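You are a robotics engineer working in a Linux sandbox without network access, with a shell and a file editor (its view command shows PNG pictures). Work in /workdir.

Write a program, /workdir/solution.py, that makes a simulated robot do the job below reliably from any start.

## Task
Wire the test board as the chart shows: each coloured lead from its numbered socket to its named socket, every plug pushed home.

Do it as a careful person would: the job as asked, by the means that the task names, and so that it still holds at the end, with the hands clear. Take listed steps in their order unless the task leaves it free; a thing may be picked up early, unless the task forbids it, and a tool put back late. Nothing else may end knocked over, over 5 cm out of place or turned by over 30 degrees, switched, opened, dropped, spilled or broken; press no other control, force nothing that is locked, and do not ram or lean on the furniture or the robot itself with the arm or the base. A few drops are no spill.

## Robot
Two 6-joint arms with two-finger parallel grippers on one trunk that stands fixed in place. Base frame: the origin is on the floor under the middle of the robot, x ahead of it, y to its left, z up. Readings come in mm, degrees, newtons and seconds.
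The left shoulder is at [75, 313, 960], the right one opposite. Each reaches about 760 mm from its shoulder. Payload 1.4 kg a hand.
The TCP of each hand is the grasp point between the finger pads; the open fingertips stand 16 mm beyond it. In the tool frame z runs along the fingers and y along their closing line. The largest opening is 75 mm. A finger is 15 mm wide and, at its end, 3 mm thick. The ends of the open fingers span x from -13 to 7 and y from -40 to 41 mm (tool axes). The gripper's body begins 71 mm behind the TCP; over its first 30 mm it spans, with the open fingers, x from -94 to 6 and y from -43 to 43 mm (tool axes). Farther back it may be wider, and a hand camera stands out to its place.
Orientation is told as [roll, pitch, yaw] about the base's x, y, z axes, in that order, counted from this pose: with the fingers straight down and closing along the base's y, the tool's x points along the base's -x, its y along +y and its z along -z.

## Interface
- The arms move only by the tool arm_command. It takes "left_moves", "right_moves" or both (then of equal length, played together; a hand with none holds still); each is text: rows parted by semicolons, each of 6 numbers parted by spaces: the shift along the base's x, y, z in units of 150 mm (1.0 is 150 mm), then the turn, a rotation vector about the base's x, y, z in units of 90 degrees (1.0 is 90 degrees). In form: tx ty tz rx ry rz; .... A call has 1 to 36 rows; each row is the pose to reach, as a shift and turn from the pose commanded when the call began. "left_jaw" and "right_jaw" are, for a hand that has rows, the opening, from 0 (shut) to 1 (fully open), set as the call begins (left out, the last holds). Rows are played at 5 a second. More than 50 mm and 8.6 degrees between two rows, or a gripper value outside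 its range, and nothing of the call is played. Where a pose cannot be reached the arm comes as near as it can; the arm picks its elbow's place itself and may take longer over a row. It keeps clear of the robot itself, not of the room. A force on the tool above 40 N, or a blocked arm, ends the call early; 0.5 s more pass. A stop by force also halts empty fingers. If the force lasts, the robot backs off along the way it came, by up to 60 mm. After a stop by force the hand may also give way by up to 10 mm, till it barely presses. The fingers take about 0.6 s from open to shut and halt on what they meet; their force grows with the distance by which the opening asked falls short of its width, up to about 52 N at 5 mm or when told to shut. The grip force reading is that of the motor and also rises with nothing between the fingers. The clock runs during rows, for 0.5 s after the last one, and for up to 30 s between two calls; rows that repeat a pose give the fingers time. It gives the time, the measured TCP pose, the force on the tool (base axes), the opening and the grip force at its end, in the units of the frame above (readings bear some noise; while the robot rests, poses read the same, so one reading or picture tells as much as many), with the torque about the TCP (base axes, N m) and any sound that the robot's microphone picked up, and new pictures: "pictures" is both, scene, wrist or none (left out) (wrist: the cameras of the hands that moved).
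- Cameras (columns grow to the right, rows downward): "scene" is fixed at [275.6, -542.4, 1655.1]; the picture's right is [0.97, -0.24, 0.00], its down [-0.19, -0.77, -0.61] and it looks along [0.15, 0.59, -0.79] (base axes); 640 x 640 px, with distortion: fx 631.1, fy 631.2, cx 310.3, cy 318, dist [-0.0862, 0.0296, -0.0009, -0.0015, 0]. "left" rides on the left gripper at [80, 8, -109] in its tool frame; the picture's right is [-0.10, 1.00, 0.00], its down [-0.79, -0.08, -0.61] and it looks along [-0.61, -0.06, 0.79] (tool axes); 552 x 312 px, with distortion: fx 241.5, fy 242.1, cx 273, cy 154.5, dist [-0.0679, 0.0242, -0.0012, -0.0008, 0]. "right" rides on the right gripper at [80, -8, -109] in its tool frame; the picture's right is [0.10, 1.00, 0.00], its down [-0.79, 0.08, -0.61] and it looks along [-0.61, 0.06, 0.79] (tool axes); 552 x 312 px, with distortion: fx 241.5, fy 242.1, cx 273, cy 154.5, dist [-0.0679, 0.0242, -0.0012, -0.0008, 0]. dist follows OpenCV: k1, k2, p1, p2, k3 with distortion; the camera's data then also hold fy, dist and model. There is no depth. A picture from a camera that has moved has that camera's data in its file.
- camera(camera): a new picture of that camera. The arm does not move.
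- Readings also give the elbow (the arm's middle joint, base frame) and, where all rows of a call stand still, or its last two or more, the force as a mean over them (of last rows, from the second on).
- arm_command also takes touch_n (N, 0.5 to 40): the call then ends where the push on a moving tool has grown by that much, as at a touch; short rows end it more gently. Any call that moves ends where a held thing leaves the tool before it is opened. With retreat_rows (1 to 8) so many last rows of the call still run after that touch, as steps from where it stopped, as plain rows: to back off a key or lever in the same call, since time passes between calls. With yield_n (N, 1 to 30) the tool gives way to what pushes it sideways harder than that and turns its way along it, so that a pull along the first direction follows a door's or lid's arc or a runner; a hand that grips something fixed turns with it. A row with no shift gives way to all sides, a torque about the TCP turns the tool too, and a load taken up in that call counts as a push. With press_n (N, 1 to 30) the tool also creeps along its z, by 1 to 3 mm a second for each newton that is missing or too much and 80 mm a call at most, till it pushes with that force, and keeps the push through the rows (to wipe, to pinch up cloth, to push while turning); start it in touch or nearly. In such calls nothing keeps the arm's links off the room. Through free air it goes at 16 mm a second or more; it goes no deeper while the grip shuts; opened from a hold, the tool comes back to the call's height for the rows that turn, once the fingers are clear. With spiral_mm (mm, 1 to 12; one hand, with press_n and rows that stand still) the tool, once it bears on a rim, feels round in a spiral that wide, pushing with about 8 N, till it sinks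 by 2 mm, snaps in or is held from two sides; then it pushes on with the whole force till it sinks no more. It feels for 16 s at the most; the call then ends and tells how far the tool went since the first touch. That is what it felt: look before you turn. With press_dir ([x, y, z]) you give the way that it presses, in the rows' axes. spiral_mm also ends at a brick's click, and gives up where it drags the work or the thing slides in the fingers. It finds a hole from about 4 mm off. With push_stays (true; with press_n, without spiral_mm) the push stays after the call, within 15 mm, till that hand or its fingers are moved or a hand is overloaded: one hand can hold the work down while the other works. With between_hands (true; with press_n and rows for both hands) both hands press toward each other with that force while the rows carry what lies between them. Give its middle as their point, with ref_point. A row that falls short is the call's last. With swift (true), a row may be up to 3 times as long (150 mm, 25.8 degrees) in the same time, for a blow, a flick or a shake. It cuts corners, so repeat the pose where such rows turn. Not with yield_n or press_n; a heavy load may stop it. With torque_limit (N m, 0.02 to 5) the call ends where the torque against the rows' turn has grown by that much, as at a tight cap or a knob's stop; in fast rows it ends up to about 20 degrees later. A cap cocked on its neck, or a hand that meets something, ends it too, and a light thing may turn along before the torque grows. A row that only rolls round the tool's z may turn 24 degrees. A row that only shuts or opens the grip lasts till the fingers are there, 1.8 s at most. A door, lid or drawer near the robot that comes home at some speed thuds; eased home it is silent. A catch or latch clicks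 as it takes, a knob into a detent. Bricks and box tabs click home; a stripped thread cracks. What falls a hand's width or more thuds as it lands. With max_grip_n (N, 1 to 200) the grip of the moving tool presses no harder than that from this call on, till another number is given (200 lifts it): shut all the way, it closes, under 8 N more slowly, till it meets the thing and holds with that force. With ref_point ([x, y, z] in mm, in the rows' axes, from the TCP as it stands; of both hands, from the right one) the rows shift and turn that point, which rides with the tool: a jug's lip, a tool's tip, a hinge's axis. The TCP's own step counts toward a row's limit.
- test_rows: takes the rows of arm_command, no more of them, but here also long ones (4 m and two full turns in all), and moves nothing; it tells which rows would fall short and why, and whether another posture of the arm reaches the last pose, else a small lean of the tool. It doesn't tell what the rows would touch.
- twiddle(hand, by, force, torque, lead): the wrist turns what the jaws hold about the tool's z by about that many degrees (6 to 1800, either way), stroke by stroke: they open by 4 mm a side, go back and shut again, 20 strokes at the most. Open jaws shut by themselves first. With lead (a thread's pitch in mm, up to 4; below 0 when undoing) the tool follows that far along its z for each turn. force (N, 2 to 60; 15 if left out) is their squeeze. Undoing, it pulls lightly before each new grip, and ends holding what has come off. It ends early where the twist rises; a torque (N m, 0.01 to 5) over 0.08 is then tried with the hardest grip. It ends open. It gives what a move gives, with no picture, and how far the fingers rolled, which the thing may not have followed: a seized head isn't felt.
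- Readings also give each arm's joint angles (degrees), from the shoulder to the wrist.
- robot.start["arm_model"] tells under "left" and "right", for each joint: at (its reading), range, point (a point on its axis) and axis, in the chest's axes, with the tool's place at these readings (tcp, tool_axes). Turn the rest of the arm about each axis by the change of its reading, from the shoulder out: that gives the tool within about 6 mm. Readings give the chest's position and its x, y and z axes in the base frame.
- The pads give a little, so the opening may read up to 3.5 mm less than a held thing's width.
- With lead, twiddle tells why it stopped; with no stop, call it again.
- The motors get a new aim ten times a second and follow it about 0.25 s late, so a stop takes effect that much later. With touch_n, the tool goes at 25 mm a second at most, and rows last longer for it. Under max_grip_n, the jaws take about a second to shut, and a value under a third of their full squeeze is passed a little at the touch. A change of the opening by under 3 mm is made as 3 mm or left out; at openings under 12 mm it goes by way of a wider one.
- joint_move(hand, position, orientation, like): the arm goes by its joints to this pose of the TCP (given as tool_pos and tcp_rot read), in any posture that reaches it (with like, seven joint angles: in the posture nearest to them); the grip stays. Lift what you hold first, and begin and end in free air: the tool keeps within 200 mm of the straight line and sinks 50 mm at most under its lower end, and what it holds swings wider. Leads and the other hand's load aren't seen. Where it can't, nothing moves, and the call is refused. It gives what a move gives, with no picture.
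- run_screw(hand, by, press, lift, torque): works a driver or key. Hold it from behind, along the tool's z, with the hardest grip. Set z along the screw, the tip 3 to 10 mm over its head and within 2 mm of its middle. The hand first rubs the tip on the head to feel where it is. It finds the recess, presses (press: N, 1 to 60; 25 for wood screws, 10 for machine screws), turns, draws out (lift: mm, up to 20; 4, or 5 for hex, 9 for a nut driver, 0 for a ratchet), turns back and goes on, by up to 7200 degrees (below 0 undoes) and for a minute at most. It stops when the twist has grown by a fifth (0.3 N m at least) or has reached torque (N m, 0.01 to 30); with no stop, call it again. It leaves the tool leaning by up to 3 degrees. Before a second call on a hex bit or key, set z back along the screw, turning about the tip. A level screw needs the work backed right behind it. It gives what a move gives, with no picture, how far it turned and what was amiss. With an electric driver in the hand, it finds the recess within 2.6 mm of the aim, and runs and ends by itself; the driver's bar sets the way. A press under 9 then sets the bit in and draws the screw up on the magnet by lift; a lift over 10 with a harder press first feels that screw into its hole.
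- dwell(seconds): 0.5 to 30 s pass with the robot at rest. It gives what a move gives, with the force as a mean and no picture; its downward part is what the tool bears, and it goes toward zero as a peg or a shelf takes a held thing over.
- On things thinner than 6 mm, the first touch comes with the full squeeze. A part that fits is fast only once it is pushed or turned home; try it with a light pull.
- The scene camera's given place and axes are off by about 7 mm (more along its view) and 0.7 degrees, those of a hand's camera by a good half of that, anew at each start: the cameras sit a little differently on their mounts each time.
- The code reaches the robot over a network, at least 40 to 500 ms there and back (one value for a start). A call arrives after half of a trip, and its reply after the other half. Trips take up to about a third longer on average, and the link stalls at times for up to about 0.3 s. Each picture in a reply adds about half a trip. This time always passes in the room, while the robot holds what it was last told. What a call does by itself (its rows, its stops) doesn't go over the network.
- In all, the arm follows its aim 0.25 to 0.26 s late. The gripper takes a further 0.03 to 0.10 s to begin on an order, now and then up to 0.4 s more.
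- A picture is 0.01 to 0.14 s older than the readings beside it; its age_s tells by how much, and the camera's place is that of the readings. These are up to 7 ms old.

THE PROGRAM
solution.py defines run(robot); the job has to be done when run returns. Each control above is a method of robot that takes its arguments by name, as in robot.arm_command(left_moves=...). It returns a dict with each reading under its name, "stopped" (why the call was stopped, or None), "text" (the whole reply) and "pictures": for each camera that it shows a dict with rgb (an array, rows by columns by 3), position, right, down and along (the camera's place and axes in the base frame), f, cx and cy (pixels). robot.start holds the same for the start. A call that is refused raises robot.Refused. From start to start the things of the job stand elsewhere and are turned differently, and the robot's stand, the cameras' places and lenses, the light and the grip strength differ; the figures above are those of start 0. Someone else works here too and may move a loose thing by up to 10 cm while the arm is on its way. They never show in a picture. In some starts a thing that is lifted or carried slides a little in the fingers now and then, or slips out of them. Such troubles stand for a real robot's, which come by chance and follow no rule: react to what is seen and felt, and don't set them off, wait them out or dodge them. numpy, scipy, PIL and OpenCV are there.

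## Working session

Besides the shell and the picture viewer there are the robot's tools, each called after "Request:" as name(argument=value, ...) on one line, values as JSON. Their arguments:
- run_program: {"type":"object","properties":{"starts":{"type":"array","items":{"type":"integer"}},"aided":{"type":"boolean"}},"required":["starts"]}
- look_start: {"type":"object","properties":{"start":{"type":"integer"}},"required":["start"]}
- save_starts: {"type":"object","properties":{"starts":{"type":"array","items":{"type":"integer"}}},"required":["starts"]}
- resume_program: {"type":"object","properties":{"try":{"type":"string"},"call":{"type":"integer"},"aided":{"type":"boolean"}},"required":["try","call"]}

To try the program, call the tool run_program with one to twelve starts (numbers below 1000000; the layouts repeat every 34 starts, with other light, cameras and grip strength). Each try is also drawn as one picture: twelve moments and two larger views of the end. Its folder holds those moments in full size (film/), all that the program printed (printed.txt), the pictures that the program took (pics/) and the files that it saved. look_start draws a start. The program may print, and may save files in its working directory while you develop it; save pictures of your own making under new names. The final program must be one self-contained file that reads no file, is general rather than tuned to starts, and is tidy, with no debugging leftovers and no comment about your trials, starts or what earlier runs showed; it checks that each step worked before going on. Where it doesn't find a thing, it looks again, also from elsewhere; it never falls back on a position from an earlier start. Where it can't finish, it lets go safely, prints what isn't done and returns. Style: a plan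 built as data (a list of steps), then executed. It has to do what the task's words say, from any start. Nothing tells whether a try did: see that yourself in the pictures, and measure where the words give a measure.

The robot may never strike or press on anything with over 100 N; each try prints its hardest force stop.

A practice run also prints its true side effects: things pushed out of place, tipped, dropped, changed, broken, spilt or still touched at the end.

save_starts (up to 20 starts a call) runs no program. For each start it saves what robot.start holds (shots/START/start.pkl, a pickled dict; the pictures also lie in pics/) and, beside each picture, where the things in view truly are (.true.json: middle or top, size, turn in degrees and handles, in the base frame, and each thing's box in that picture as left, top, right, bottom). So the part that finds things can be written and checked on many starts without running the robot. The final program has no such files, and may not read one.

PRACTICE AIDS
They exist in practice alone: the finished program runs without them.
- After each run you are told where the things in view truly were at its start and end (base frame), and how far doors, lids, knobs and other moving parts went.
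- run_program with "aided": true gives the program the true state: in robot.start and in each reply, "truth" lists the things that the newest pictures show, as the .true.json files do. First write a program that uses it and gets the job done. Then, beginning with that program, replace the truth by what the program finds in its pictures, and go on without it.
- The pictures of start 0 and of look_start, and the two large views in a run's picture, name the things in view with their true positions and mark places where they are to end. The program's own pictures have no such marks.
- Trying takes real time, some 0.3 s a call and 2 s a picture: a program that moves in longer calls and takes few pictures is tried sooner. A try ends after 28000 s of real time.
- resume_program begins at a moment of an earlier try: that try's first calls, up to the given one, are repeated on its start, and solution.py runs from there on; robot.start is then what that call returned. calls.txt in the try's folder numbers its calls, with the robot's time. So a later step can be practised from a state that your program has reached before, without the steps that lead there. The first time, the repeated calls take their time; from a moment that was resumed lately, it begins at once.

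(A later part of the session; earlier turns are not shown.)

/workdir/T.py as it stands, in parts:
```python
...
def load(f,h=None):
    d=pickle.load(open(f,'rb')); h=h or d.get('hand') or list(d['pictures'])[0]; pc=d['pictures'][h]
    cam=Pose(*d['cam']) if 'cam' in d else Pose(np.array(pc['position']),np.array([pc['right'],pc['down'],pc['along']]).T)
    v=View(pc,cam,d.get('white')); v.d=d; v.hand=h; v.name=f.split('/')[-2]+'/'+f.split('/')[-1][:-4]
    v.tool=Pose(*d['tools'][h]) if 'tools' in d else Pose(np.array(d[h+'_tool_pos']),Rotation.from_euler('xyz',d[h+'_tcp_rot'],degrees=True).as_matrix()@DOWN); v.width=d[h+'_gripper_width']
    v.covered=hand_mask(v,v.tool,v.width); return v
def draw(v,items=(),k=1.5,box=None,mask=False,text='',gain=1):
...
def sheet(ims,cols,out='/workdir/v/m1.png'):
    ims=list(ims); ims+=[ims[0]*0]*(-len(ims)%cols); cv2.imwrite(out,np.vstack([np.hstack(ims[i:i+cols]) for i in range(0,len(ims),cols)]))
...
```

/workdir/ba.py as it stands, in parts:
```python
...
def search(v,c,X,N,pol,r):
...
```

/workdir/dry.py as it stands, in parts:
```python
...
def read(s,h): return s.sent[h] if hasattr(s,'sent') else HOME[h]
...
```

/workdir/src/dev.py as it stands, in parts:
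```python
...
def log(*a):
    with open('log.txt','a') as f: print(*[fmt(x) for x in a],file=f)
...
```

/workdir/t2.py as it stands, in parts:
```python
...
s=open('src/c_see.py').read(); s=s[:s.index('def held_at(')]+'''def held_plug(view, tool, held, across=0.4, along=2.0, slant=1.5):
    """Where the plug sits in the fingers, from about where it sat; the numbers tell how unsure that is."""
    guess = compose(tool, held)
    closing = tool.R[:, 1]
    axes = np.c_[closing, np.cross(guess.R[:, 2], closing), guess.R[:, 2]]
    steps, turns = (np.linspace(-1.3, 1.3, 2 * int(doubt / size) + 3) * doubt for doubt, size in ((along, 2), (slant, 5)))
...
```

Request:
run_program(starts=[0,2,4,30], aided=true)

```text
start 0: the program ran to its end; ended at 5751 s after 2215 calls; force stops 4, the hardest at 48 N; side effects: none; picture: runs/030_start0/film.png
truly, at the start (base frame, mm): red lead middle [463.0, -318.0, 744.0]; red plug middle [450.0, -218.0, 749.0], turned -4.0 degrees; red plug middle [492.0, -220.0, 747.0], turned -6.0 degrees; green lead middle [576.0, 424.0, 745.0]; green plug middle [532.0, 328.0, 747.0], turned 164.0 degrees; green plug middle [572.0, 329.0, 747.0], turned 162.0 degrees; blue lead middle [646.0, -258.0, 743.0]; blue plug middle [618.0, -162.0, 747.0], turned 4.0 degrees; blue plug middle [660.0, -159.0, 747.0], turned 5.0 degrees; orange lead middle [344.0, 314.0, 743.0]; orange plug middle [349.0, 213.0, 747.0], turned -165.0 degrees; orange plug middle [389.0, 224.0, 747.0], turned -165.0 degrees; purple lead middle [598.0, 425.0, 744.0]; purple plug middle [642.0, 331.0, 747.0], turned -147.0 degrees; purple plug middle [671.0, 360.0, 747.0], turned -147.0 degrees; brown lead middle [572.0, -289.0, 743.0]
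truly, at the end (base frame, mm): red lead middle [606.0, -205.0, 751.0]; red plug middle [496.0, -179.0, 747.0], turned -81.0 degrees; red plug middle [559.0, -318.0, 747.0], turned -53.0 degrees; green lead middle [511.0, 192.0, 809.0]; green plug middle [574.0, 207.0, 788.0], turned 90.0 degrees; green plug middle [479.0, 165.0, 788.0], turned -90.0 degrees; blue lead middle [621.0, -248.0, 743.0]; blue plug middle [628.0, -148.0, 747.0], turned -21.0 degrees; blue plug middle [660.0, -158.0, 747.0], turned -5.0 degrees; orange lead middle [490.0, 123.0, 813.0]; orange plug middle [574.0, 165.0, 788.0], turned 90.0 degrees; orange plug middle [479.0, 81.0, 788.0], turned 89.0 degrees; purple lead middle [508.0, 6.0, 800.0]; purple plug middle [573.0, -3.0, 788.0], turned 89.0 degrees; purple plug middle [479.0, 39.0, 788.0], turned -90.0 degrees; brown lead middle [574.0, -264.0, 782.0]
green lead: a move was stopped
green lead: a move was stopped
green lead: its plug was missed
green lead: a move was stopped
yellow lead: the plug was not seen in the other hand
yellow lead: the plug was not seen in the other hand
yellow lead: the plug was not seen in the other hand
yellow lead: the plug was not seen in the other hand
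yellow lead: the plug was not seen in the other hand
yellow lead: the plug was not seen in the other hand
yellow lead: the plug was not seen in the other hand
yellow lead: the plug was not seen in the other hand
yellow lead: the plug was not seen in the other hand
red lead: it is not where it was seen
red lead: it is not where it was seen
red lead: a move was stopped
red lead: a move was stopped
red lead: the hanging plug was not found
red lead: the hanging plug was not found
red lead: a move was stopped
red lead: a move was stopped
red lead: no pose with room enough was found
brown lead: the plug has slipped in the right hand
brown lead: the hanging plug was not found
brown lead: the hanging plug was not found
brown lead: its plug was missed
brown lead: its plug was missed
brown lead: its plug was missed
brown lead: its plug was missed
brown lead: no pose with room enough was found
brown lead: no pose with room enough was found
white lead: the hanging plug was not found
white lead: the hanging plug was not found
white lead: the hanging plug was not found
white lead: the hanging plug was not found
white lead: the hanging plug was not found
white lead: no pose with room enough was found
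white lead: the hanging plug was not found
white lead: the hanging plug was not found
white lead: the hanging plug was not found
blue lead: it is not where it was seen
blue lead: it is not where it was seen
blue lead: it is not where it was seen
blue lead: it is not where it was seen
blue lead: it is not where it was seen
blue lead: it is not where it was seen
blue lead: it is not where it was seen
blue lead: its plug was missed
blue lead: it is not where it was seen
purple lead: it is not where it was seen
purple lead: no pose with room enough was found
purple lead: no pose with room enough was found
purple lead: it is not where it was seen
purple lead: no pose with room enough was found
not done: the red lead
not done: the blue lead
not done: the brown lead
not done: the white lead
not done: the yellow lead

start 2: the program ran to its end; ended at 4573 s after 2514 calls; force stops 5, the hardest at 46 N; side effects: none; picture: runs/030_start2/film.png
truly, at the start (base frame, mm): red lead middle [405.0, -302.0, 743.0]; red plug middle [351.0, -217.0, 747.0], turned 21.0 degrees; red plug middle [390.0, -202.0, 747.0], turned 21.0 degrees; green lead middle [472.0, 426.0, 743.0]; green plug middle [430.0, 335.0, 747.0], turned 168.0 degrees; green plug middle [471.0, 326.0, 747.0], turned 168.0 degrees; blue lead middle [596.0, -294.0, 743.0]; blue plug middle [582.0, -194.0, 747.0], turned -4.0 degrees; blue plug middle [624.0, -197.0, 747.0], turned -4.0 degrees; orange lead middle [333.0, 348.0, 743.0]; orange plug middle [260.0, 279.0, 747.0], turned 146.0 degrees; orange plug middle [295.0, 255.0, 747.0], turned 146.0 degrees; purple lead middle [541.0, 413.0, 743.0]; purple plug middle [514.0, 316.0, 747.0], turned 177.0 degrees; purple plug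 middle [556.0, 313.0, 747.0], turned 177.0 degrees; brown lead middle [477.0, -280.0, 743.0]
truly, at the end (base frame, mm): red lead middle [484.0, -284.0, 744.0]; red plug middle [397.0, -339.0, 747.0], turned 83.0 degrees; red plug middle [384.0, -258.0, 748.0], turned 90.0 degrees; green lead middle [396.0, 190.0, 806.0]; green plug middle [474.0, 207.0, 788.0], turned 90.0 degrees; green plug middle [379.0, 165.0, 788.0], turned 90.0 degrees; blue lead middle [337.0, -275.0, 753.0]; blue plug middle [408.0, -179.0, 750.0], turned -36.0 degrees; blue plug middle [434.0, -321.0, 750.0], turned -141.0 degrees; orange lead middle [332.0, 349.0, 743.0]; orange plug middle [260.0, 279.0, 747.0], turned 146.0 degrees; orange plug middle [295.0, 255.0, 747.0], turned 146.0 degrees; purple lead middle [395.0, -19.0, 836.0]; purple plug middle [378.0, 39.0, 788.0], turned 89.0 degrees; purple plug middle [474.0, -4.0, 788.0], turned 90.0 degrees; brown lead middle [450.0, 303.0, 747.0]
red lead: the hanging plug could not be taken
red lead: the hanging plug could not be taken
red lead: the hanging plug could not be taken
red lead: the hanging plug could not be taken
red lead: the hanging plug could not be taken
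red lead: its plug did not go home
red lead: a move was stopped
red lead: the hanging plug could not be taken
red lead: a move was stopped
brown lead: its plug was missed
brown lead: the plug has slipped in the right hand
brown lead: the plug was not seen in the other hand
brown lead: the plug was not seen in the other hand
brown lead: it is not where it was seen
brown lead: it is not where it was seen
brown lead: a move was stopped
brown lead: a move was stopped
brown lead: an arm was stopped on its way
orange lead: it is not where it was seen
orange lead: it is not where it was seen
orange lead: it is not where it was seen
orange lead: it is not where it was seen
orange lead: it is not where it was seen
orange lead: it is not where it was seen
orange lead: it is not where it was seen
orange lead: it is not where it was seen
orange lead: it is not where it was seen
white lead: the hanging plug was not found
white lead: the hanging plug was not found
white lead: a move was stopped
white lead: it is not where it was seen
white lead: a move was stopped
white lead: a move was stopped
white lead: it is not where it was seen
white lead: it is not where it was seen
white lead: the hanging plug was not found
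blue lead: it is not where it was seen
blue lead: it is not where it was seen
blue lead: it is not where it was seen
blue lead: it is not where it was seen
blue lead: its plug did not go home
blue lead: a move was stopped
blue lead: a move was stopped
blue lead: its plug was missed
blue lead: its plug was missed
purple lead: it is not where it was seen
purple lead: it is not where it was seen
not done: the red lead
not done: the blue lead
not done: the orange lead
not done: the brown lead
not done: the white lead

start 4: the program ran to its end; ended at 7800 s after 3128 calls; force stops 2, the hardest at 45 N; side effects: none; picture: runs/030_start4/film.png
truly, at the start (base frame, mm): red lead middle [316.0, -214.0, 743.0]; red plug middle [287.0, -117.0, 747.0], turned 4.0 degrees; red plug middle [329.0, -114.0, 747.0], turned 4.0 degrees; green lead middle [388.0, 521.0, 743.0]; green plug middle [373.0, 421.0, 747.0], turned -178.0 degrees; green plug middle [415.0, 425.0, 747.0], turned -176.0 degrees; blue lead middle [486.0, -224.0, 743.0]; blue plug middle [459.0, -127.0, 747.0], turned 4.0 degrees; blue plug middle [501.0, -124.0, 747.0], turned 4.0 degrees; orange lead middle [218.0, 534.0, 743.0]; orange plug middle [204.0, 434.0, 747.0], turned -176.0 degrees; orange plug middle [246.0, 437.0, 747.0], turned -176.0 degrees; purple lead middle [467.0, 499.0, 743.0]; purple plug middle [504.0, 404.0, 747.0], turned -146.0 degrees; purple plug middle [538.0, 428.0, 747.0], turned -147.0 degrees; brown lead middle [385.0, -177.0, 743.0]
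truly, at the end (base frame, mm): red lead middle [465.0, -136.0, 744.0]; red plug middle [416.0, -252.0, 747.0], turned 138.0 degrees; red plug middle [363.0, -65.0, 749.0], turned 48.0 degrees; green lead middle [447.0, -64.0, 752.0]; green plug middle [406.0, -78.0, 749.0], turned -137.0 degrees; green plug middle [420.0, -113.0, 747.0], turned 100.0 degrees; blue lead middle [420.0, -182.0, 765.0]; blue plug middle [372.0, -189.0, 751.0], turned -167.0 degrees; blue plug middle [409.0, -80.0, 768.0], turned 32.0 degrees; orange lead middle [468.0, -157.0, 751.0]; orange plug middle [388.0, -102.0, 750.0], turned 63.0 degrees; orange plug middle [440.0, -107.0, 759.0], turned -167.0 degrees; purple lead middle [456.0, -109.0, 782.0]; purple plug middle [458.0, -164.0, 759.0], turned -126.0 degrees; purple plug middle [434.0, -102.0, 782.0], turned 151.0 degrees; brown lead middle [449.0, -110.0, 767.0]
ellow lead: its plug was missed
yellow lead: a pose is out of reach
yellow lead: no pose with room enough was found
red lead: a move was stopped
red lead: a move was stopped
red lead: the hanging plug could not be taken
red lead: the hanging plug could not be taken
red lead: the hanging plug could not be taken
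red lead: the hanging plug could not be taken
red lead: it is not where it was seen
red lead: a move was stopped
red lead: an arm was stopped on its way
brown lead: the plug is not where it was in the fingers
brown lead: the plug is not where it was in the fingers
brown lead: a pose is out of reach
brown lead: a pose is out of reach
brown lead: the hanging plug was not found
brown lead: it is not where it was seen
brown lead: it is not where it was seen
brown lead: no pose with room enough was found
brown lead: no pose with room enough was found
orange lead: a pose is out of reach
orange lead: a pose is out of reach
orange lead: no pose with room enough was found
orange lead: it is not where it was seen
orange lead: no pose with room enough was found
orange lead: no pose with room enough was found
orange lead: it is not where it was seen
orange lead: no pose with room enough was found
orange lead: no pose with room enough was found
white lead: the hanging plug was not found
white lead: the hanging plug was not found
white lead: its plug was missed
white lead: its plug was missed
white lead: it is not where it was seen
white lead: its plug was missed
white lead: its plug was missed
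white lead: its plug was missed
white lead: its plug was missed
blue lead: the hanging plug could not be taken
blue lead: the hanging plug could not be taken
blue lead: the hanging plug was not found
blue lead: the hanging plug could not be taken
blue lead: its plug was missed
blue lead: it is not where it was seen
blue lead: it is not where it was seen
blue lead: it is not where it was seen
blue lead: it is not where it was seen
purple lead: a move was stopped
purple lead: a move was stopped
purple lead: no pose with room enough was found
purple lead: no pose with room enough was found
purple lead: it is not where it was seen
purple lead: it is not where it was seen
purple lead: it is not where it was seen
purple lead: it was not found
purple lead: it is not where it was seen
not done: the red lead
not done: the green lead
not done: the blue lead
not done: the orange lead
not done: the purple lead
not done: the brown lead
not done: the white lead
not done: the yellow lead

start 30: the program ran to its end; ended at 5395 s after 2700 calls; force stops 3, the hardest at 44 N; side effects: none; picture: runs/030_start30/film.png
truly, at the start (base frame, mm): red lead middle [312.0, -86.0, 744.0]; red plug middle [248.0, -17.0, 747.0], turned -17.0 degrees; red plug middle [288.0, -30.0, 747.0], turned -17.0 degrees; green lead middle [450.0, 444.0, 743.0]; green plug middle [424.0, 346.0, 747.0], turned 178.0 degrees; green plug middle [466.0, 345.0, 747.0], turned 178.0 degrees; blue lead middle [536.0, -216.0, 745.0]; blue plug middle [520.0, -114.0, 747.0], turned 1.0 degrees; blue plug middle [554.0, -123.0, 747.0], turned 5.0 degrees; orange lead middle [267.0, 479.0, 743.0]; orange plug middle [232.0, 383.0, 747.0], turned 169.0 degrees; orange plug middle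 [273.0, 379.0, 747.0], turned 173.0 degrees; purple lead middle [508.0, 492.0, 743.0]; purple plug middle [503.0, 391.0, 747.0], turned -171.0 degrees; purple plug middle [544.0, 397.0, 747.0], turned -171.0 degrees; brown lead middle [495.0, -211.0, 743.0]
truly, at the end (base frame, mm): red lead middle [371.0, -269.0, 743.0]; red plug middle [402.0, -152.0, 749.0], turned -51.0 degrees; red plug middle [462.0, -245.0, 749.0], turned -59.0 degrees; green lead middle [497.0, -98.0, 750.0]; green plug middle [415.0, -123.0, 747.0], turned -82.0 degrees; green plug middle [436.0, -88.0, 754.0], turned 177.0 degrees; blue lead middle [415.0, -91.0, 764.0]; blue plug middle [462.0, -159.0, 757.0], turned 96.0 degrees; blue plug middle [316.0, -160.0, 751.0], turned 104.0 degrees; orange lead middle [414.0, 162.0, 790.0]; orange plug middle [494.0, 222.0, 762.0], turned 26.0 degrees; orange plug middle [379.0, 132.0, 788.0], turned 90.0 degrees; purple lead middle [404.0, 29.0, 858.0]; purple plug middle [379.0, 88.0, 788.0], turned 91.0 degrees; purple plug middle [474.0, 47.0, 788.0], turned 91.0 degrees; brown lead middle [313.0, -224.0, 745.0]
green lead: a move was stopped
green lead: no pose with room enough was found
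green lead: its plug was missed
green lead: its plug was missed
green lead: its plug was missed
green lead: its plug was missed
green lead: its plug was missed
green lead: its plug was missed
green lead: its plug was missed
red lead: an arm was stopped on its way
red lead: a pose is out of reach
red lead: a pose is out of reach
red lead: its plug did not go home
red lead: its plug did not go home
red lead: a move was stopped
red lead: it is not where it was seen
red lead: it is not where it was seen
red lead: it is not where it was seen
brown lead: the hanging plug could not be taken
brown lead: the hanging plug could not be taken
brown lead: its plug was missed
brown lead: the hanging plug could not be taken
brown lead: the hanging plug could not be taken
brown lead: the hanging plug was not found
brown lead: the hanging plug could not be taken
brown lead: it is not where it was seen
brown lead: the hanging plug could not be taken
orange lead: it is not where it was seen
orange lead: it is not where it was seen
orange lead: it is not where it was seen
orange lead: it is not where it was seen
white lead: the hanging plug was not found
white lead: the hanging plug was not found
white lead: it is not where it was seen
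white lead: its plug was missed
white lead: its plug was missed
white lead: its plug was missed
white lead: its plug was missed
white lead: it is not where it was seen
white lead: a move was stopped
blue lead: its plug was missed
blue lead: the plug is not where it was in the fingers
blue lead: the plug is not where it was in the fingers
blue lead: the hanging plug could not be taken
blue lead: the hanging plug could not be taken
blue lead: the plug is not where it was in the fingers
blue lead: the plug is not where it was in the fingers
blue lead: it is not where it was seen
blue lead: its plug was missed
not done: the red lead
not done: the green lead
not done: the blue lead
not done: the brown lead
not done: the white lead
```

```bash
cd /workdir; cat > S <<'E'
#!/bin/bash
# S run [n]: step summary of a run
grep -E '^(KEEP|STEPFAIL|END|FAILED)' /workdir/runs/$1/log.txt | awk '/^KEEP/{ if($3!=c){printf "\n%s(%s):",$3,substr($4,1,1); c=$3}; printf " %s@%s",substr($2,1,4),$6; next} /^STEPFAIL/{gsub(/[][\047,]/,""); n=NF; printf "!%s<%s>",$n=="move"?$(n-1)".move":$n,substr($4" "$5" "$6" "$7,1,14); next} {print}' | cut -c1-${2:-420}
E
chmod +x S; for k in 0 2 4 30; do echo "== $k"; ./S 030_start$k 260; done
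```

```text
== 0

green(l): pick@44 give@63 catc@76 plug@90!push_home.move<a move was sto> plug@170!push_home.move<a move was sto> pick@204!grip_lying<its plug was m> pick@250 catc@267 plug@375!push_home.move<a move was sto> plug@390 take@405 plug@420
yellow(r): pick@437 give@454!hand_over<the plug was n> give@465!hand_over<the plug was n> pick@484 give@501!hand_over<the plug was n> pick@531 give@549!hand_over<the plug was n> pick@568 give@585!hand_over<the plug was n> pick@601 give@618!hand_over<the plug w
red(l): pick@747!grip_lying<it is not wher> pick@760!grip_lying<it is not wher> pick@773 catc@791 plug@806!push_home.move<a move was sto> plug@851!push_home.move<a move was sto> pick@879 catc@896!find_hanging<the hanging pl> catc@910!find_hanging<the hanging p
brown(r): pick@1098 give@1116 catc@1130 plug@1147 take@1164!check_grips<the plug has s> pull@1181 give@1202 catc@1216!find_hanging<the hanging pl> catc@1232!find_hanging<the hanging pl> pick@1259!grip_lying<its plug was m> pick@1279!grip_lying<its plug was m> 
orange(l): pick@1404 give@1422 catc@1436 plug@1464 take@1482 plug@1496
white(r): pick@1513 catc@1530!find_hanging<the hanging pl> catc@1546!find_hanging<the hanging pl> pick@1572 catc@1590!find_hanging<the hanging pl> pick@1608 catc@1625!find_hanging<the hanging pl> pick@1649 catc@1666!find_hanging<the hanging pl> pick@1693 catc@
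blue(l): pick@1853!grip_lying<it is not wher> pick@1863!grip_lying<it is not wher> pick@1875!grip_lying<it is not wher> pick@1885!grip_lying<it is not wher> pick@1895!grip_lying<it is not wher> pick@1907!grip_lying<it is not wher> pick@1917!grip_lying<it is no
purple(l): pick@1962!grip_lying<it is not wher> pick@1975 give@1992 catc@2004!best<no pose with r> catc@2013!best<no pose with r> pick@2033!grip_lying<it is not wher> pick@2077 catc@2098!best<no pose with r> catc@2117 plug@2133 take@2159 plug@2189
call(2): end@20:33:14END [('red', 0), ('green', 2), ('blue', 0), ('orange', 2), ('purple', 2), ('brown', 0), ('white', 0), ('yellow', 0)] t 5739.2 20:33:16
== 2

green(l): pick@44 give@62 catc@75 plug@89 take@109 plug@122
yellow(r): pick@141 give@158 catc@172 plug@187 take@208 plug@221
red(l): pick@244 catc@261!catch<the hanging pl> catc@360!catch<the hanging pl> pick@457 catc@474!catch<the hanging pl> pick@565 catc@581!catch<the hanging pl> pick@678 catc@696!catch<the hanging pl> pick@804 catc@821 plug@845!plug_in<its plug did n> plug@952!p
brown(r): pick@1223!grip_lying<its plug was m> pick@1242 give@1260 catc@1273 plug@1305 take@1363 plug@1377!check_grips<the plug has s> pull@1394 give@1414!hand_over<the plug was n> give@1424!hand_over<the plug was n> pick@1442!grip_lying<it is not wher> pick@1
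orange(l): pick@1645!grip_lying<it is not wher> pick@1658!grip_lying<it is not wher> pick@1671!grip_lying<it is not wher> pick@1684!grip_lying<it is not wher> pick@1697!grip_lying<it is not wher> pick@1710!grip_lying<it is not wher> pick@1723!grip_lying<it is 
white(l): pick@1762 give@1779 catc@1791!find_hanging<the hanging pl> catc@1801!find_hanging<the hanging pl> pick@1822!reach_in.move<a move was sto> pick@1838!grip_lying<it is not wher> pick@1852!grip_lying.move<a move was sto> pick@1865!reach_in.move<a move wa
blue(l): pick@1971!grip_lying<it is not wher> pick@1985!grip_lying<it is not wher> pick@1999!grip_lying<it is not wher> pick@2013!grip_lying<it is not wher> pick@2027 catc@2045 plug@2060!plug_in<its plug did n> plug@2136!push_home.move<a move was sto> pick@219
purple(l): pick@2353!grip_lying<it is not wher> pick@2365!grip_lying<it is not wher> pick@2377 give@2395 catc@2409 plug@2424 take@2476 plug@2490
call(2): end@20:22:16END [('red', 0), ('green', 2), ('blue', 0), ('orange', 0), ('purple', 2), ('brown', 0), ('white', 0), ('yellow', 2)] t 4564.7 20:22:18
== 4

green(l): pick@44 give@60 catc@74 plug@87 take@105 plug@117!plug_in.move<a move was sto> plug@121!travel<an arm was sto> pull@131 give@149 catc@163!best<no pose with r> catc@177!best<no pose with r> pick@195 catc@276!find_hanging<the hanging pl> pick@293 catc@
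yellow(l): pick@373!reach_in.move<a move was sto> pick@389!reach_in.move<a move was sto> pick@405!reach_in.move<a move was sto> pick@421!reach_in.move<a move was sto> pick@437 catc@455 plug@482!plug_in<its plug did n> plug@565!push_home.move<a move was sto> pi
red(l): pick@754 catc@770 plug@825!push_home.move<a move was sto> plug@896!plug_in.move<a move was sto> pick@909 catc@926!catch<the hanging pl> catc@1024!catch<the hanging pl> pick@1127 catc@1145!catch<the hanging pl> pick@1248 catc@1292!catch<the hanging pl> 
brown(l): pick@1539 catc@1557 plug@1604!watch<the plug is no> plug@1639!watch<the plug is no> pick@1652 catc@1670!travel<a pose is out> catc@1679!travel<a pose is out> pick@1697 catc@1715!find_hanging<the hanging pl> pick@1760!grip_lying<it is not wher> pick@1
orange(l): pick@1832 give@1851 catc@1865!travel<a pose is out> catc@1874!travel<a pose is out> pick@1892 catc@1937!best<no pose with r> pick@1953!grip_lying<it is not wher> pick@1964 catc@1985!best<no pose with r> catc@1994!best<no pose with r> pick@2010!grip_
white(l): pick@2066 give@2084 catc@2100!find_hanging<the hanging pl> catc@2110!find_hanging<the hanging pl> pick@2129!grip_lying<its plug was m> pick@2146!grip_lying<its plug was m> pick@2164!grip_lying<it is not wher> pick@2178!grip_lying<its plug was m> pick
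blue(l): pick@2257 catc@2274!catch<the hanging pl> catc@2375!catch<the hanging pl> pick@2479 catc@2497!find_hanging<the hanging pl> pick@2523 catc@2541!catch<the hanging pl> pick@2654!grip_lying<its plug was m> pick@2673!grip_lying<it is not wher> pick@2714!gr
purple(l): pick@2775 give@2792 catc@2804 plug@2819 take@2835 plug@2847!plug_in.move<a move was sto> plug@2851!plug_in.move<a move was sto> pull@2861 give@2879 catc@2893!best<no pose with r> catc@2902!best<no pose with r> pick@2920!grip_lying<it is not wher> pi
call(3): end@21:06:01END [('red', 0), ('green', 0), ('blue', 0), ('orange', 0), ('purple', 0), ('brown', 0), ('white', 0), ('yellow', 1)] t 7791.2 21:06:02
== 30

green(l): pick@44 give@61 catc@74 plug@89!push_home.move<a move was sto> plug@163!best<no pose with r> pick@176!grip_lying<its plug was m> pick@222!grip_lying<its plug was m> pick@240!grip_lying<its plug was m> pick@258!grip_lying<its plug was m> pick@276!grip
yellow(r): pick@331 give@347 catc@369 plug@382 take@406 plug@420
red(l): pick@438!travel<an arm was sto> pick@448 catc@465!travel<a pose is out> catc@474!travel<a pose is out> pick@490 catc@512 plug@527!plug_in<its plug did n> plug@627!plug_in<its plug did n> pick@727 catc@747 plug@762!push_home.move<a move was sto> pick@82
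brown(l): pick@885 catc@905!catch<the hanging pl> catc@1007!catch<the hanging pl> pick@1116!grip_lying<its plug was m> pick@1165 catc@1186!catch<the hanging pl> catc@1288!catch<the hanging pl> pick@1397 catc@1413!find_hanging<the hanging pl> pick@1436 catc@145
orange(l): pick@1692!grip_lying<it is not wher> pick@1705!grip_lying<it is not wher> pick@1718!grip_lying<it is not wher> pick@1731!grip_lying<it is not wher> pick@1744 give@1762 catc@1776 plug@1833 take@1848 plug@1871
white(l): pick@1889 give@1907 catc@1920!find_hanging<the hanging pl> catc@1930!find_hanging<the hanging pl> pick@1949!grip_lying<it is not wher> pick@1963!grip_lying<its plug was m> pick@1986!grip_lying<its plug was m> pick@2006!grip_lying<its plug was m> pick
blue(l): pick@2076!grip_lying<its plug was m> pick@2095 catc@2116 plug@2130!watch<the plug is no> plug@2189!watch<the plug is no> pick@2202 catc@2248!catch<the hanging pl> catc@2351!catch<the hanging pl> pick@2457 catc@2475 plug@2490!watch<the plug is no> plug
purple(l): pick@2568 give@2586 catc@2598 plug@2613 take@2656 plug@2669
call(2): end@20:34:07END [('red', 0), ('green', 0), ('blue', 0), ('orange', 2), ('purple', 2), ('brown', 0), ('white', 0), ('yellow', 2)] t 5386.8 20:34:09
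```

```bash
cd /workdir; cat > K <<'E'
#!/bin/bash
# K run call [tail n] [regex] [width]: the log of the step that began at that call
awk -v c=$2 '/^KEEP/{on=($6==c)} on' /workdir/runs/$1/log.txt | grep -v '\[\]$' | grep -vE '^ *(~|\^|File|Traceback|raise|$)' | grep -E "${4:-.}" | tail -n ${3:-30} | sed -E 's/\.0([],) ])/\1/g; s/, / /g; s/ plug.//g; s/[()\x27]//g; s/^ +//; s/ +$//; s/ [0-9.]+s / /; s/ t [0-9.]+ / /' | cut -c1-${5:-170}
E
chmod +x K; ./K 030_start0 90 62
```

```text
tip_from [2.8 -0.2 -2.6]
mv l [560.3 208.2 805.7] [0.9 -50.7 1.3] err [-0.4 1.3 5.2] F [-10.2 2.1 9.1] w 15.1
tip_from [3.3 -0.2 -2.6]
mv l [561.9 209.4 805.7] [1.1 -50.6 1.1] err [-0.1 2.4 5.2] F [-9.6 2.1 8.9] w 15.1
tip_from [4.8 1 -2.6]
mv l [562.9 208.5 805.5] [1.2 -50.6 1.1] err [-0.4 1.9 5] F [-10 2.2 8.6] w 15.1
tip_from [5.8 0.1 -2.8]
mv l [562.2 208.3 817.1] [1.4 -50.5 0.9] err [-0.7 -0.2 -2.3] F [0.3 1.5 -0.3] w 15.1
mv l [542.2 210.2 817.4] [0.2 -52 1.3] err [-1 1.5 -2.8] F [3.9 -0.4 -0.8] w 15.1
mv l [543.7 208.5 815] [-0.3 -52.6 1.6] err [-0.3 1 1.7] F [-0.12 0.76 2.02] w 15.1
mv l [542.9 209.1 810] [-0.2 -52.5 1.7] err [-0.5 1.4 1.5] F [-1.68 0.29 2.24] w 15.1
mv l [570.5 207 810.3] [-1.1 -53.1 2.5] err [1.2 -1.1 2.3] F [-3.1 0.2 1.7] w 15.1
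mv l [568.9 206.6 818.2] [-0.4 -52.5 1.9] err [-0.3 -2.5 -1.6] F [-1 0.6 0.5] w 15.1
mv l [555.5 193.8 817.4] [0.1 -52 1.1] err [-0.9 -1.1 -2.6] F [4.8 -0.3 -0.5] w 15.1
mv l [556.7 195 813.1] [-0.1 -52.3 1.3] err [-0.4 -0.9 0.3] F [-1.72 0.32 1.83] w 15.1
mv l [555.6 195.7 810.1] [-0.6 -52.8 1.6] err [-1 -0.2 0.7] F [-0.06 -0.53 1.51] w 15.1
mv l [555.6 222.9 808.7] [-1.6 -53 2.7] err [-0.6 -0.9 -0.8] F [1.7 -0.8 -0.9] w 15.1
mv l [553.9 222.4 819.1] [-1.1 -52.5 2.3] err [-2.1 -0.5 -1] F [0.3 0.7 0.4] w 15.1
clear_socket 0.1s
mv l [555.4 208.5 823.2] [-0.3 -52.7 1.2] err [-0.9 -0.4 0.2] F [-2.13 0.96 0.15] w 15.1
look l 33 [green [514 121 1019] -156 91 green [575 206 812] 90 23]
held_plug 45.09 [9.9 -0.4 23.5] slant 62.33 lean 9.62 centre [570 208.2 812.4]
fit_board 60.98 d [-1.5 -0.5 -0.1]
mv l [548 211 811] [-0.9 -58.5 2.2] err [0.4 0.8 0.7] F [0.03 0.34 1.65] w 15.1
mv l [545.8 209.4 808] [-1.2 -60.7 2.3] err [0.3 0.2 -0.5] F [0.33 0.3 2.45] w 15.1
mv l [544 210.4 805.9] [-0.8 -60.5 1.9] err [5.8 -0.6 7.9] F [-0.7 0.4 4.6] w 15.1
tip_from [-8.8 0.5 -0.6]
mv l [544.4 210.3 805.9] [-0.7 -60.6 1.8] err [4.8 -0.5 8] F [-3.7 0.5 4.9] w 15.1
tip_from [-8.4 0.4 -0.6]
mv l [545.6 209.8 805.8] [-0.6 -60.7 1.8] err [4.7 -0.8 8] F [-3.3 0.7 5.2] w 15.1
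tip_from [-7.1 -0 -0.6]
mv l [546.9 210.4 805.8] [-0.4 -60.7 1.7] err [4.7 -0.2 8] F [-3.5 0.7 4.5] w 15.1
tip_from [-5.9 0.6 -0.6]
mv l [547.3 209.4 805.6] [-0.1 -60.5 1.4] err [3.9 -0.9 7.8] F [-6.3 2.1 5.7] w 15.1
tip_from [-5.5 -0.3 -0.8]
mv l [547.7 209.8 805.8] [-0 -60.5 1.4] err [3 -0.7 8] F [-7.6 0.9 7] w 15.1
tip_from [-5.1 0.2 -0.6]
mv l [548.2 210 805.9] [0.4 -60.3 1.2] err [2.1 -0.5 8.2] F [-6.2 2.2 5.6] w 15.1
tip_from [-4.7 0.4 -0.6]
mv l [550.6 209.4 806.2] [0.4 -60.2 1.2] err [3.2 -0.9 8.5] F [-4.2 1.5 2.8] w 15.1
tip_from [-2.3 -0.2 -0.3]
mv l [551.5 210.2 805.9] [0.3 -60.3 1.3] err [2.8 -0.2 8.2] F [-3.6 -0.5 3.2] w 15.1
tip_from [-1.4 0.6 -0.6]
mv l [553.7 209.4 805.4] [0.4 -60.3 1.3] err [3.7 -0.7 7.8] F [-3.8 1.3 2.8] w 15.1
tip_from [0.8 -0.2 -1]
mv l [554.7 210.1 805.1] [0.5 -60.2 1.3] err [3.4 -0.1 7.5] F [-2.9 0.9 3.3] w 15.1
tip_from [1.7 0.5 -1.3]
mv l [556.3 210 804.4] [0.7 -60.2 1.1] err [3.7 0 6.8] F [-3.3 0.5 2.3] w 15.1
tip_from [3.3 0.4 -2]
mv l [557.1 210.4 804.7] [0.7 -60.2 1.1] err [3.2 0.6 7.1] F [-2.9 -0.2 2.7] w 15.1
tip_from [4.1 0.8 -1.7]
mv l [557.5 210.5 804] [0.8 -60 1] err [2.4 1.2 6.5] F [-3.6 0.5 6.7] w 15.1
tip_from [4.5 1 -2.5]
mv l [556.4 211.1 802] [0.9 -59.9 0.9] err [19.6 -3.1 23.4] F [-4.41 0.08 11.47] w 15.1
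mv l [555.8 211.2 799.5] [1.1 -59.4 0.7] err [29.7 -4.9 32.5] F [-7.8 1.12 15.76] w 15.1
mv l [554.2 211.4 797] [1 -59.3 0.6] err [39.7 -6.8 41.1] F [-5.37 0.1 18.64] w 15.1
mv l [551.9 211.2 793.9] [1.2 -59.2 0.5] err [51.8 -9.7 50] F [-4.37 0.63 21.07] w 15.1
mv l [550.4 211.8 792] [1.2 -59.1 0.3] err [64.5 -11.8 58.7] F [0.55 -1.02 20.8] w 15.1
mv l [548.5 210.4 787.3] [1.4 -58.5 -0.1] err [70.5 -14.7 60.9] F [-1.33 0.59 21.45] w 15.1
mv l [547.3 209.8 785.9] [1.2 -58.8 -0] err [80.1 -17.4 67.1] F [2.23 0.17 24.75] w 15.1
mv l [556.7 209.3 800] [0.6 -62.5 1] err [96.5 -19.2 86.9] F [-0.75 0.88 26.84] w 15.1 stopped in row 3 left hand: the arm was blocked; the commanded pose is now the meas
STEPFAILin green a move was stopped [plug_in push_home move]
```

```bash
cd /workdir; ./K 030_start0 90 200 | head -24; ./K 030_start0 76 9;  ./K 030_start0 375 24
```

```text
KEEPin green left call 90 real 19:20:06 {right: front left: neck}
mv l [558.1 209.6 855.5] [0.1 -49.9 -0.2] err [-1.7 -0.4 -0.8] F [-4.43 1.17 0.59] w 15.1
mv r [518.8 99.7 1019.2] [-94.8 -0.3 131.4] err [-1 -0.4 -2] F [-2.61 -3.35 1.59] w 15
mv l [558.4 210.1 825.6] [0.2 -49.8 -0.1] err [-1.3 0.1 -0.7] F [-0.09 -0.29 1.8] w 15.1
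look l 31 [green [514 120 1019] -159 91 green [584 205 815] 90 5]
held_plug 36.37 [9.1 0 20.6] slant 48.83 lean 1.55 centre [568.1 209.9 816.8]
fit_board 80.02 d [-0.7 1 0.1]
mv l [556.2 211.6 810.5] [-0.7 -48.6 1.5] err [-1.2 0.1 -1.2] F [-0.45 -0.25 2.03] w 15.1
mv l [556.6 211.4 809.8] [-1 -48.4 1.9] err [-0.6 -0.2 -1.1] F [-3.46 0.88 1.18] w 15.1
mv l [555.4 212.3 807.5] [-1.4 -48.2 2.1] err [6.2 -0.9 6.6] F [-2 -0.2 6.6] w 15.1
tip_from [-3.7 0.5 1]
mv l [555.6 212.2 807.6] [-1.3 -48.1 2.1] err [5.1 -0.8 6.7] F [-5.9 0.3 6.5] w 15.1
tip_from [-3.6 0.4 1.1]
mv l [557.1 211.7 807.5] [-1.4 -48.2 2.1] err [5.3 -1 6.6] F [-5.7 1.1 7.1] w 15.1
tip_from [-2 -0.1 1]
mv l [558.3 211.7 808] [-1.3 -48.2 2.1] err [5.2 -1.1 7.2] F [-6.1 0.2 6.8] w 15.1
tip_from [-0.9 -0.1 1.5]
mv l [559.4 211.3 808] [-1.3 -48.1 2.1] err [5 -1.5 7.2] F [-5.3 0.9 5] w 15.1
tip_from [0.2 -0.5 1.5]
mv l [561.8 211.1 807.7] [-1.3 -48.2 2.1] err [6.1 -2.1 7] F [-4.3 0.1 5.6] w 15.1
tip_from [2.6 -0.8 1.3]
mv l [563.2 211.7 808] [-1.4 -48.2 2.2] err [6.2 -1.9 7.3] F [-4.3 -0.4 5.5] w 15.1
tip_from [4 -0.2 1.6]
mv l [564.3 211.6 807.9] [-1.4 -48.2 2.2] err [6 -2.1 7.2] F [-4.7 -0.9 5.3] w 15.1
plug_from [335.5 -10 1008.7] wide 7 lean 4 sure 4.15 prior 13 2.0
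mv l [327.4 45.8 1057.4] [0.5 -54.3 -82.8] err [0 -2.3 1.5] F [-2.18 1.23 -1.41] w 40.2
mv l [329.4 20.7 1039.2] [1.1 -54 -83.6] err [-1.6 -1.9 2.1] F [-0.49 0.75 0.99] w 40.2
look l 30 [green [397 -17 1323] -102 92 green [337 -12 1007] 5 3]
plug_near 80.16 d [-1.3 -0.6 -0.2] turn 5.79 [334.4 -11.8 1008.5] wide 8 lean 2
mv l [334 -1.8 1019.3] [1.5 -48.5 -83] err [-0.5 -0.7 0.2] F [-1.32 1.5 -1.04] w 40.2
mv l [333.3 -2.2 1021.1] [1.7 -48.2 -82.9] err [-0.1 -0.1 0.2] F [-2.54 2.61 -2.03] w 40.2
mv l [333.5 -1.5 1020.1] [1.4 -48.1 -82.4] err [0.1 0.5 -0.7] F [-0.05 0.2 0.12] w 15.1
mv r [419.9 -28.8 1268.7] [-109.8 -0 172.2] err [-0.1 1.2 -1.3] F [2.3 1.4 2.3] w 15
KEEPin green left call 375 real 19:28:11 {right: front left: neck}
mv l [544.4 210.6 837.5] [0.9 -43.4 -0.7] err [-15.8 0.6 -18.4] F [-4.16 0.7 0.81] w 15  [stops so far: 2]
mv r [519 97.8 1018.6] [99.4 -60.8 -77.6] err [-1.2 -2.3 -2.2] F [-3.44 -2.95 0.73] w 13  [stops so far: 2]
mv l [545.5 211.2 811.2] [1 -43.8 -0.8] err [-14.8 1.2 -14.6] F [-5.74 0.71 10.78] w 14.8  [stops so far: 2]
look l 81 [green [566 207 798] 89 6 green [521 106 1007] -149 148]
held_plug 46.73 [11.4 0.2 24.9] slant 50.87 lean 7.14 centre [555.9 211.5 796.8]
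fit_board 110.82 d [-0.3 0.8 -3.8]
mv l [552.3 210.7 811.2] [0.4 -49.5 0] err [-14 0.7 -15.4] F [-1.78 0.53 3.77] w 14.8  [stops so far: 2]
mv l [552.9 210.7 810.9] [-0.2 -50.6 0.8] err [-13.3 0.3 -16.4] F [-0.15 0.15 3.43] w 14.8  [stops so far: 2]
mv l [553 211.8 809.4] [-0.2 -50.6 0.9] err [-5.3 -0.2 -7.9] F [-2.5 0 8.6] w 14.8  [stops so far: 2]
tip_from [-3 0.6 0.2]
mv l [554.5 211.6 808.6] [-0.2 -50.9 1] err [-5.1 -0.2 -8.6] F [-2.5 1.2 4] w 14.8  [stops so far: 2]
tip_from [-1.3 0.4 -0.5]
mv l [555.3 211.4 807.8] [-0.1 -50.6 0.9] err [-5.6 -0.2 -9.5] F [-5.4 0.7 5.3] w 14.8  [stops so far: 2]
tip_from [-0.8 0.2 -1.4]
mv l [555.2 210.7 807.2] [0 -50.3 0.8] err [-7 -0.8 -10.1] F [-7.2 2.3 8] w 14.8  [stops so far: 2]
tip_from [-1.1 -0.5 -2]
mv l [553.5 211.6 799] [0.6 -48.5 -0.2] err [19 -2.5 13] F [-12.12 1.07 25.71] w 14.8  [stops so far: 2]
mv l [551.1 210.9 794.5] [1.3 -47.9 -0.7] err [29.7 -5.4 19.4] F [-9 1.18 27.14] w 14.8  [stops so far: 2]
mv l [548.6 211.3 790.7] [1.5 -47.4 -1] err [40.8 -7.3 25.8] F [-9.96 1.16 31.29] w 15  [stops so far: 2]
mv l [548.3 211.5 788.8] [1.6 -47.1 -1.1] err [54.5 -9.5 33.3] F [-11.24 1.7 35.07] w 15.1  [stops so far: 2]
mv l [548.1 211.6 786.5] [1.7 -47.1 -1.1] err [68.6 -11.8 39.7] F [-10.02 1.11 36.51] w 15.1  [stops so far: 2]
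mv l [557.9 211 799.1] [1.8 -50.1 -0.8] err [93.1 -15 60.1] F [-15.2 1.9 18.2] w 15.1 stopped in row 2 left hand: the force on the tool passed its limit at 40 N the readi
STEPFAILin green a move was stopped [plug_in push_home move]
```

```bash
cd /workdir; grep -h -o "stopped in row.*" runs/030_*/log.txt | sed -E 's/row [0-9]+//; s/(left|right) hand//; s/\[.*//' | sort | uniq -c; grep -h -o "out of reach.*" runs/030_*/log.txt | sed -E 's/[0-9.]+/N/g' | cut -c1-120| sort | uniq -c; grep -c 'held thing left' runs/030_*/log.txt; ./K 030_start0 454 8; ./K 030_start0 747 6; ./K 030_start0 1853 6; ./K 030_start2 1645 6; ./K 030_start2 1971 5; ./K 030_start30 1692 5; ./K 030_start2 2353 5
```

```text
      1 stopped in  (): the arm was blocked (hand on something outside); the command 
      6 stopped in  (): the arm was blocked; the commanded pose is now the measured  
      5 stopped in  (): the force on the tool passed its limit at 40 N (the readings 
      2 stopped in  (): the force on the tool passed its limit at 41 N (the readings 
      1 stopped in  (): the force on the tool passed its limit at 42 N (the readings 
      1 stopped in  (): the force on the tool passed its limit at 43 N (the readings 
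      2 stopped in  (): the force on the tool passed its limit at 44 N (the readings 
      1 stopped in  (): the force on the tool passed its limit at 45 N (the readings 
      1 stopped in  (): the force on the tool passed its limit at 46 N (the readings 
      1 stopped in  (): the force on the tool passed its limit at 48 N (the reading 
      1 stopped in  (): the held thing left the tool; the commanded pose is now th 
      3 stopped in  (): the held thing left the tool; the commanded pose is now the 
      3 stopped in  (): the held thing left the tool; the commanded pose is now the  
      6 out of reach ['catch', 'line_up', 'travel', 'travel']
      1 out of reach ['take_from_helper', 'hand_over', 'travel', 'travel']
      1 out of reach, approached as far as the arm can: row N (row N: the arm can't take that pose from this posture; short by N
      9 out of reach, approached as far as the arm can: row N (row N: the arm would meet the other arm; short by N mm and N degr
     22 out of reach, approached as far as the arm can: row N (row N: the arm would meet the robot's body; short by N mm and N d
runs/030_start0/log.txt:2
runs/030_start2/log.txt:1
runs/030_start30/log.txt:1
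runs/030_start4/log.txt:3
look l 95
plug_near 116.28 d [-2.6 1.2 1] turn 2.26 [365.1 -1.9 1257.1] wide -54 lean 91
mv l [372.5 34.4 1240.5] [90.7 1 -173.2] err [-9.8 0.4 -16.1] F [-1.23 0.96 -1.19] w 31.2  [stops so far: 3 the hardest at 40 N]
look l 96
plug_near NONE
STEPFAIL give_to_helper yellow thewas not seen in the other hand [give_to_helper hand_over]
mv l [373.4 34.1 1241.2] [90.7 1.1 -172.8] err [-8.9 0.1 -15.4] F [-0.74 1.15 -2.03] w 34.2  [stops so far: 3 the hardest at 40 N]
mv l [269.1 432.5 985.1] [-0.3 3.2 -0.8] err [-10.9 2.5 -14.9] F [-2.64 -1.3 -1.55] w 34.2  [stops so far: 3 the hardest at 40 N]
plug_near NONE
STEPFAIL pick_up red it is not where it was seen [pick_up grip_lying]
mv l [271.4 429.8 984.7] [-0.2 2.9 -0.8] err [-8.6 -0.2 -15.3] F [-0.22 0.02 0.06] w 34  [stops so far: 3 the hardest at 40 N]
mv r [448.3 -211.2 774.9] [-1.1 -24.6 90.4] err [-3 -2.1 -1.6] F [-2.28 -0.9 1.43] w 34.2  [stops so far: 3 the hardest at 40 N]
mv l [271.4 429.7 984.7] [-0.2 2.9 -0.8] err [-8.6 -0.3 -15.3] F [-0.27 0.1 -0.24] w 34  [stops so far: 3 the hardest at 40 N]
mv r [279.2 -432.4 998] [-0.3 0.2 1.3] err [-0.8 -2.4 -2] F [-0.73 0.16 -1.68] w 34.2  [stops so far: 3 the hardest at 40 N]
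plug_near NONE
STEPFAIL pick_up blue it is not where it was seen [pick_up bring_nearer grip_lying]
mv l [280.5 425.7 1000.8] [-0.3 -0.3 -0.2] err [0.5 -4.3 0.8] F [-0.57 -0.51 -0.01] w 33.9  [stops so far: 9 the hardest at 48 N]
mv r [611.7 -184.3 803] [-0.4 -30.9 72.2] err [2.2 5.6 -4.8] F [-7.67 -0.16 0.03] w 33.9  [stops so far: 9 the hardest at 48 N]
mv l [280.5 425.7 1000.8] [-0.3 -0.3 -0.2] err [0.5 -4.3 0.8] F [-0.64 -0.58 -0.17] w 33.9  [stops so far: 9 the hardest at 48 N]
mv r [280.3 -424.4 989.5] [0.3 -1 1.1] err [0.3 5.6 -10.5] F [1.41 -0.94 0] w 33.9  [stops so far: 9 the hardest at 48 N]
plug_near NONE
STEPFAIL pick_up orange it is not where it was seen [pick_up grip_lying]
mv l [257.7 292 778.4] [0.2 -5 -123.5] err [-0.2 1.3 3] F [-1.62 0.9 0.93] w 33.9  [stops so far: 2 the hardest at 41 N]
mv r [280.3 -426.3 999.1] [0.4 -0.3 -0.8] err [0.3 3.7 -0.9] F [-0.63 0.35 -0.3] w 34.2  [stops so far: 2 the hardest at 41 N]
mv l [278.5 430.1 999.7] [0.5 -0.3 -0.6] err [-1.5 0.1 -0.3] F [-2.53 -0.77 -1.93] w 33.9  [stops so far: 2 the hardest at 41 N]
mv r [280.3 -426.4 999.1] [0.4 -0.3 -0.8] err [0.3 3.6 -0.9] F [-0.48 0.34 0.18] w 34.2  [stops so far: 2 the hardest at 41 N]
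STEPFAIL pick_up blue it is not where it was seen [pick_up grip_lying]
mv l [277.5 433.3 993.1] [-0.7 0.7 -0.3] err [-2.5 3.3 -6.9] F [-0.29 -0.34 -0.02] w 34.2  [stops so far: 5 the hardest at 46 N]
mv r [604.1 -184.8 811.4] [0.8 -29.7 74.3] err [0.7 1.7 -2.3] F [1.31 0.22 -0.42] w 34.2  [stops so far: 5 the hardest at 46 N]
mv l [277.5 433.3 993.1] [-0.7 0.7 -0.3] err [-2.5 3.3 -6.9] F [-0.56 -0.17 0.11] w 34.2  [stops so far: 5 the hardest at 46 N]
mv r [280.9 -427.6 997.5] [0.3 -0.4 -0.2] err [0.9 2.4 -2.5] F [-1.18 -0.51 -1.4] w 34.2  [stops so far: 5 the hardest at 46 N]
STEPFAIL pick_up orange it is not where it was seen [pick_up grip_lying]
mv l [250.5 399.4 767.8] [-1.1 0.4 -97.7] err [-15.9 5.8 -8.3] F [-2.01 -4.18 27.29] w 34.2  [stops so far: 2 the hardest at 42 N]
mv r [282.2 -429.6 1002.4] [-0.1 -0 0.1] err [2.2 0.4 2.4] F [-0.1 0.36 0] w 33.4  [stops so far: 2 the hardest at 42 N]
mv l [266.7 431.2 988.4] [-0.3 4 -1.9] err [-13.3 1.2 -11.6] F [-2.66 -1.56 -0.97] w 34.6  [stops so far: 2 the hardest at 42 N]
mv r [282.2 -429.6 1002.4] [-0.1 -0 0.1] err [2.2 0.4 2.4] F [-0.29 -0.01 -0.2] w 33.4  [stops so far: 2 the hardest at 42 N]
STEPFAIL pick_up purple it is not where it was seen [pick_up grip_lying]
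mv l [491.8 359.2 790.6] [-0.1 -20.4 -93.6] err [-13.5 2.7 -18.5] F [1.6 0.69 -0.87] w 33.6  [stops so far: 7 the hardest at 46 N]
mv r [283.6 -429.7 997.8] [0 0.3 -0] err [3.6 0.3 -2.2] F [-0.02 0.2 -0.16] w 33.9  [stops so far: 7 the hardest at 46 N]
mv l [267.6 433.2 982.1] [-0.7 4.4 -1.6] err [-12.4 3.2 -17.9] F [-0.84 -0.51 -1.61] w 33.6  [stops so far: 7 the hardest at 46 N]
mv r [283.5 -429.7 997.8] [0 0.3 -0] err [3.5 0.3 -2.2] F [0.07 0.08 -0.26] w 33.9  [stops so far: 7 the hardest at 46 N]
```

```bash
cd /workdir; cat > fails.py <<'E'
# fails.py regex runs...: sheet of the looks before log lines that match
exec(open('T.py').read())
import re
pat=sys.argv[1]; items=[]
for run in sys.argv[4:]:
    n=None; step=''; last=None
    for l in open(f'runs/{run}/log.txt'):
        if l.startswith('KEEP'): step=' '.join(l.split()[1:3])
        if l.startswith('  look'): n=int(l.split()[2])
        if re.search(pat,l) and re.search(sys.argv[2],step): items.append((run,n,step))
print(len(items))
cap=int(sys.argv[3]); sel=[]; seen={}
for it in items:
    k=(it[0],it[2]); seen[k]=seen.get(k,0)+1
    if seen[k]<=cap: sel.append(it)
sel=sel[:16]; print(sel)
sheet([draw(load(f'runs/{r}/v{n:03d}.pkl'),k=1,box=(96,20,456,270),text=s) for r,n,s in sel],4)
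E
python3 fails.py 'plug_near.*NONE' pick_up 1 030_start0 030_start2 030_start30 030_start4 | cut -c1-100
```

```text
59
[('030_start0', 153, 'pick_up red'), ('030_start0', 380, 'pick_up blue'), ('030_start0', 404, 'pick_
```

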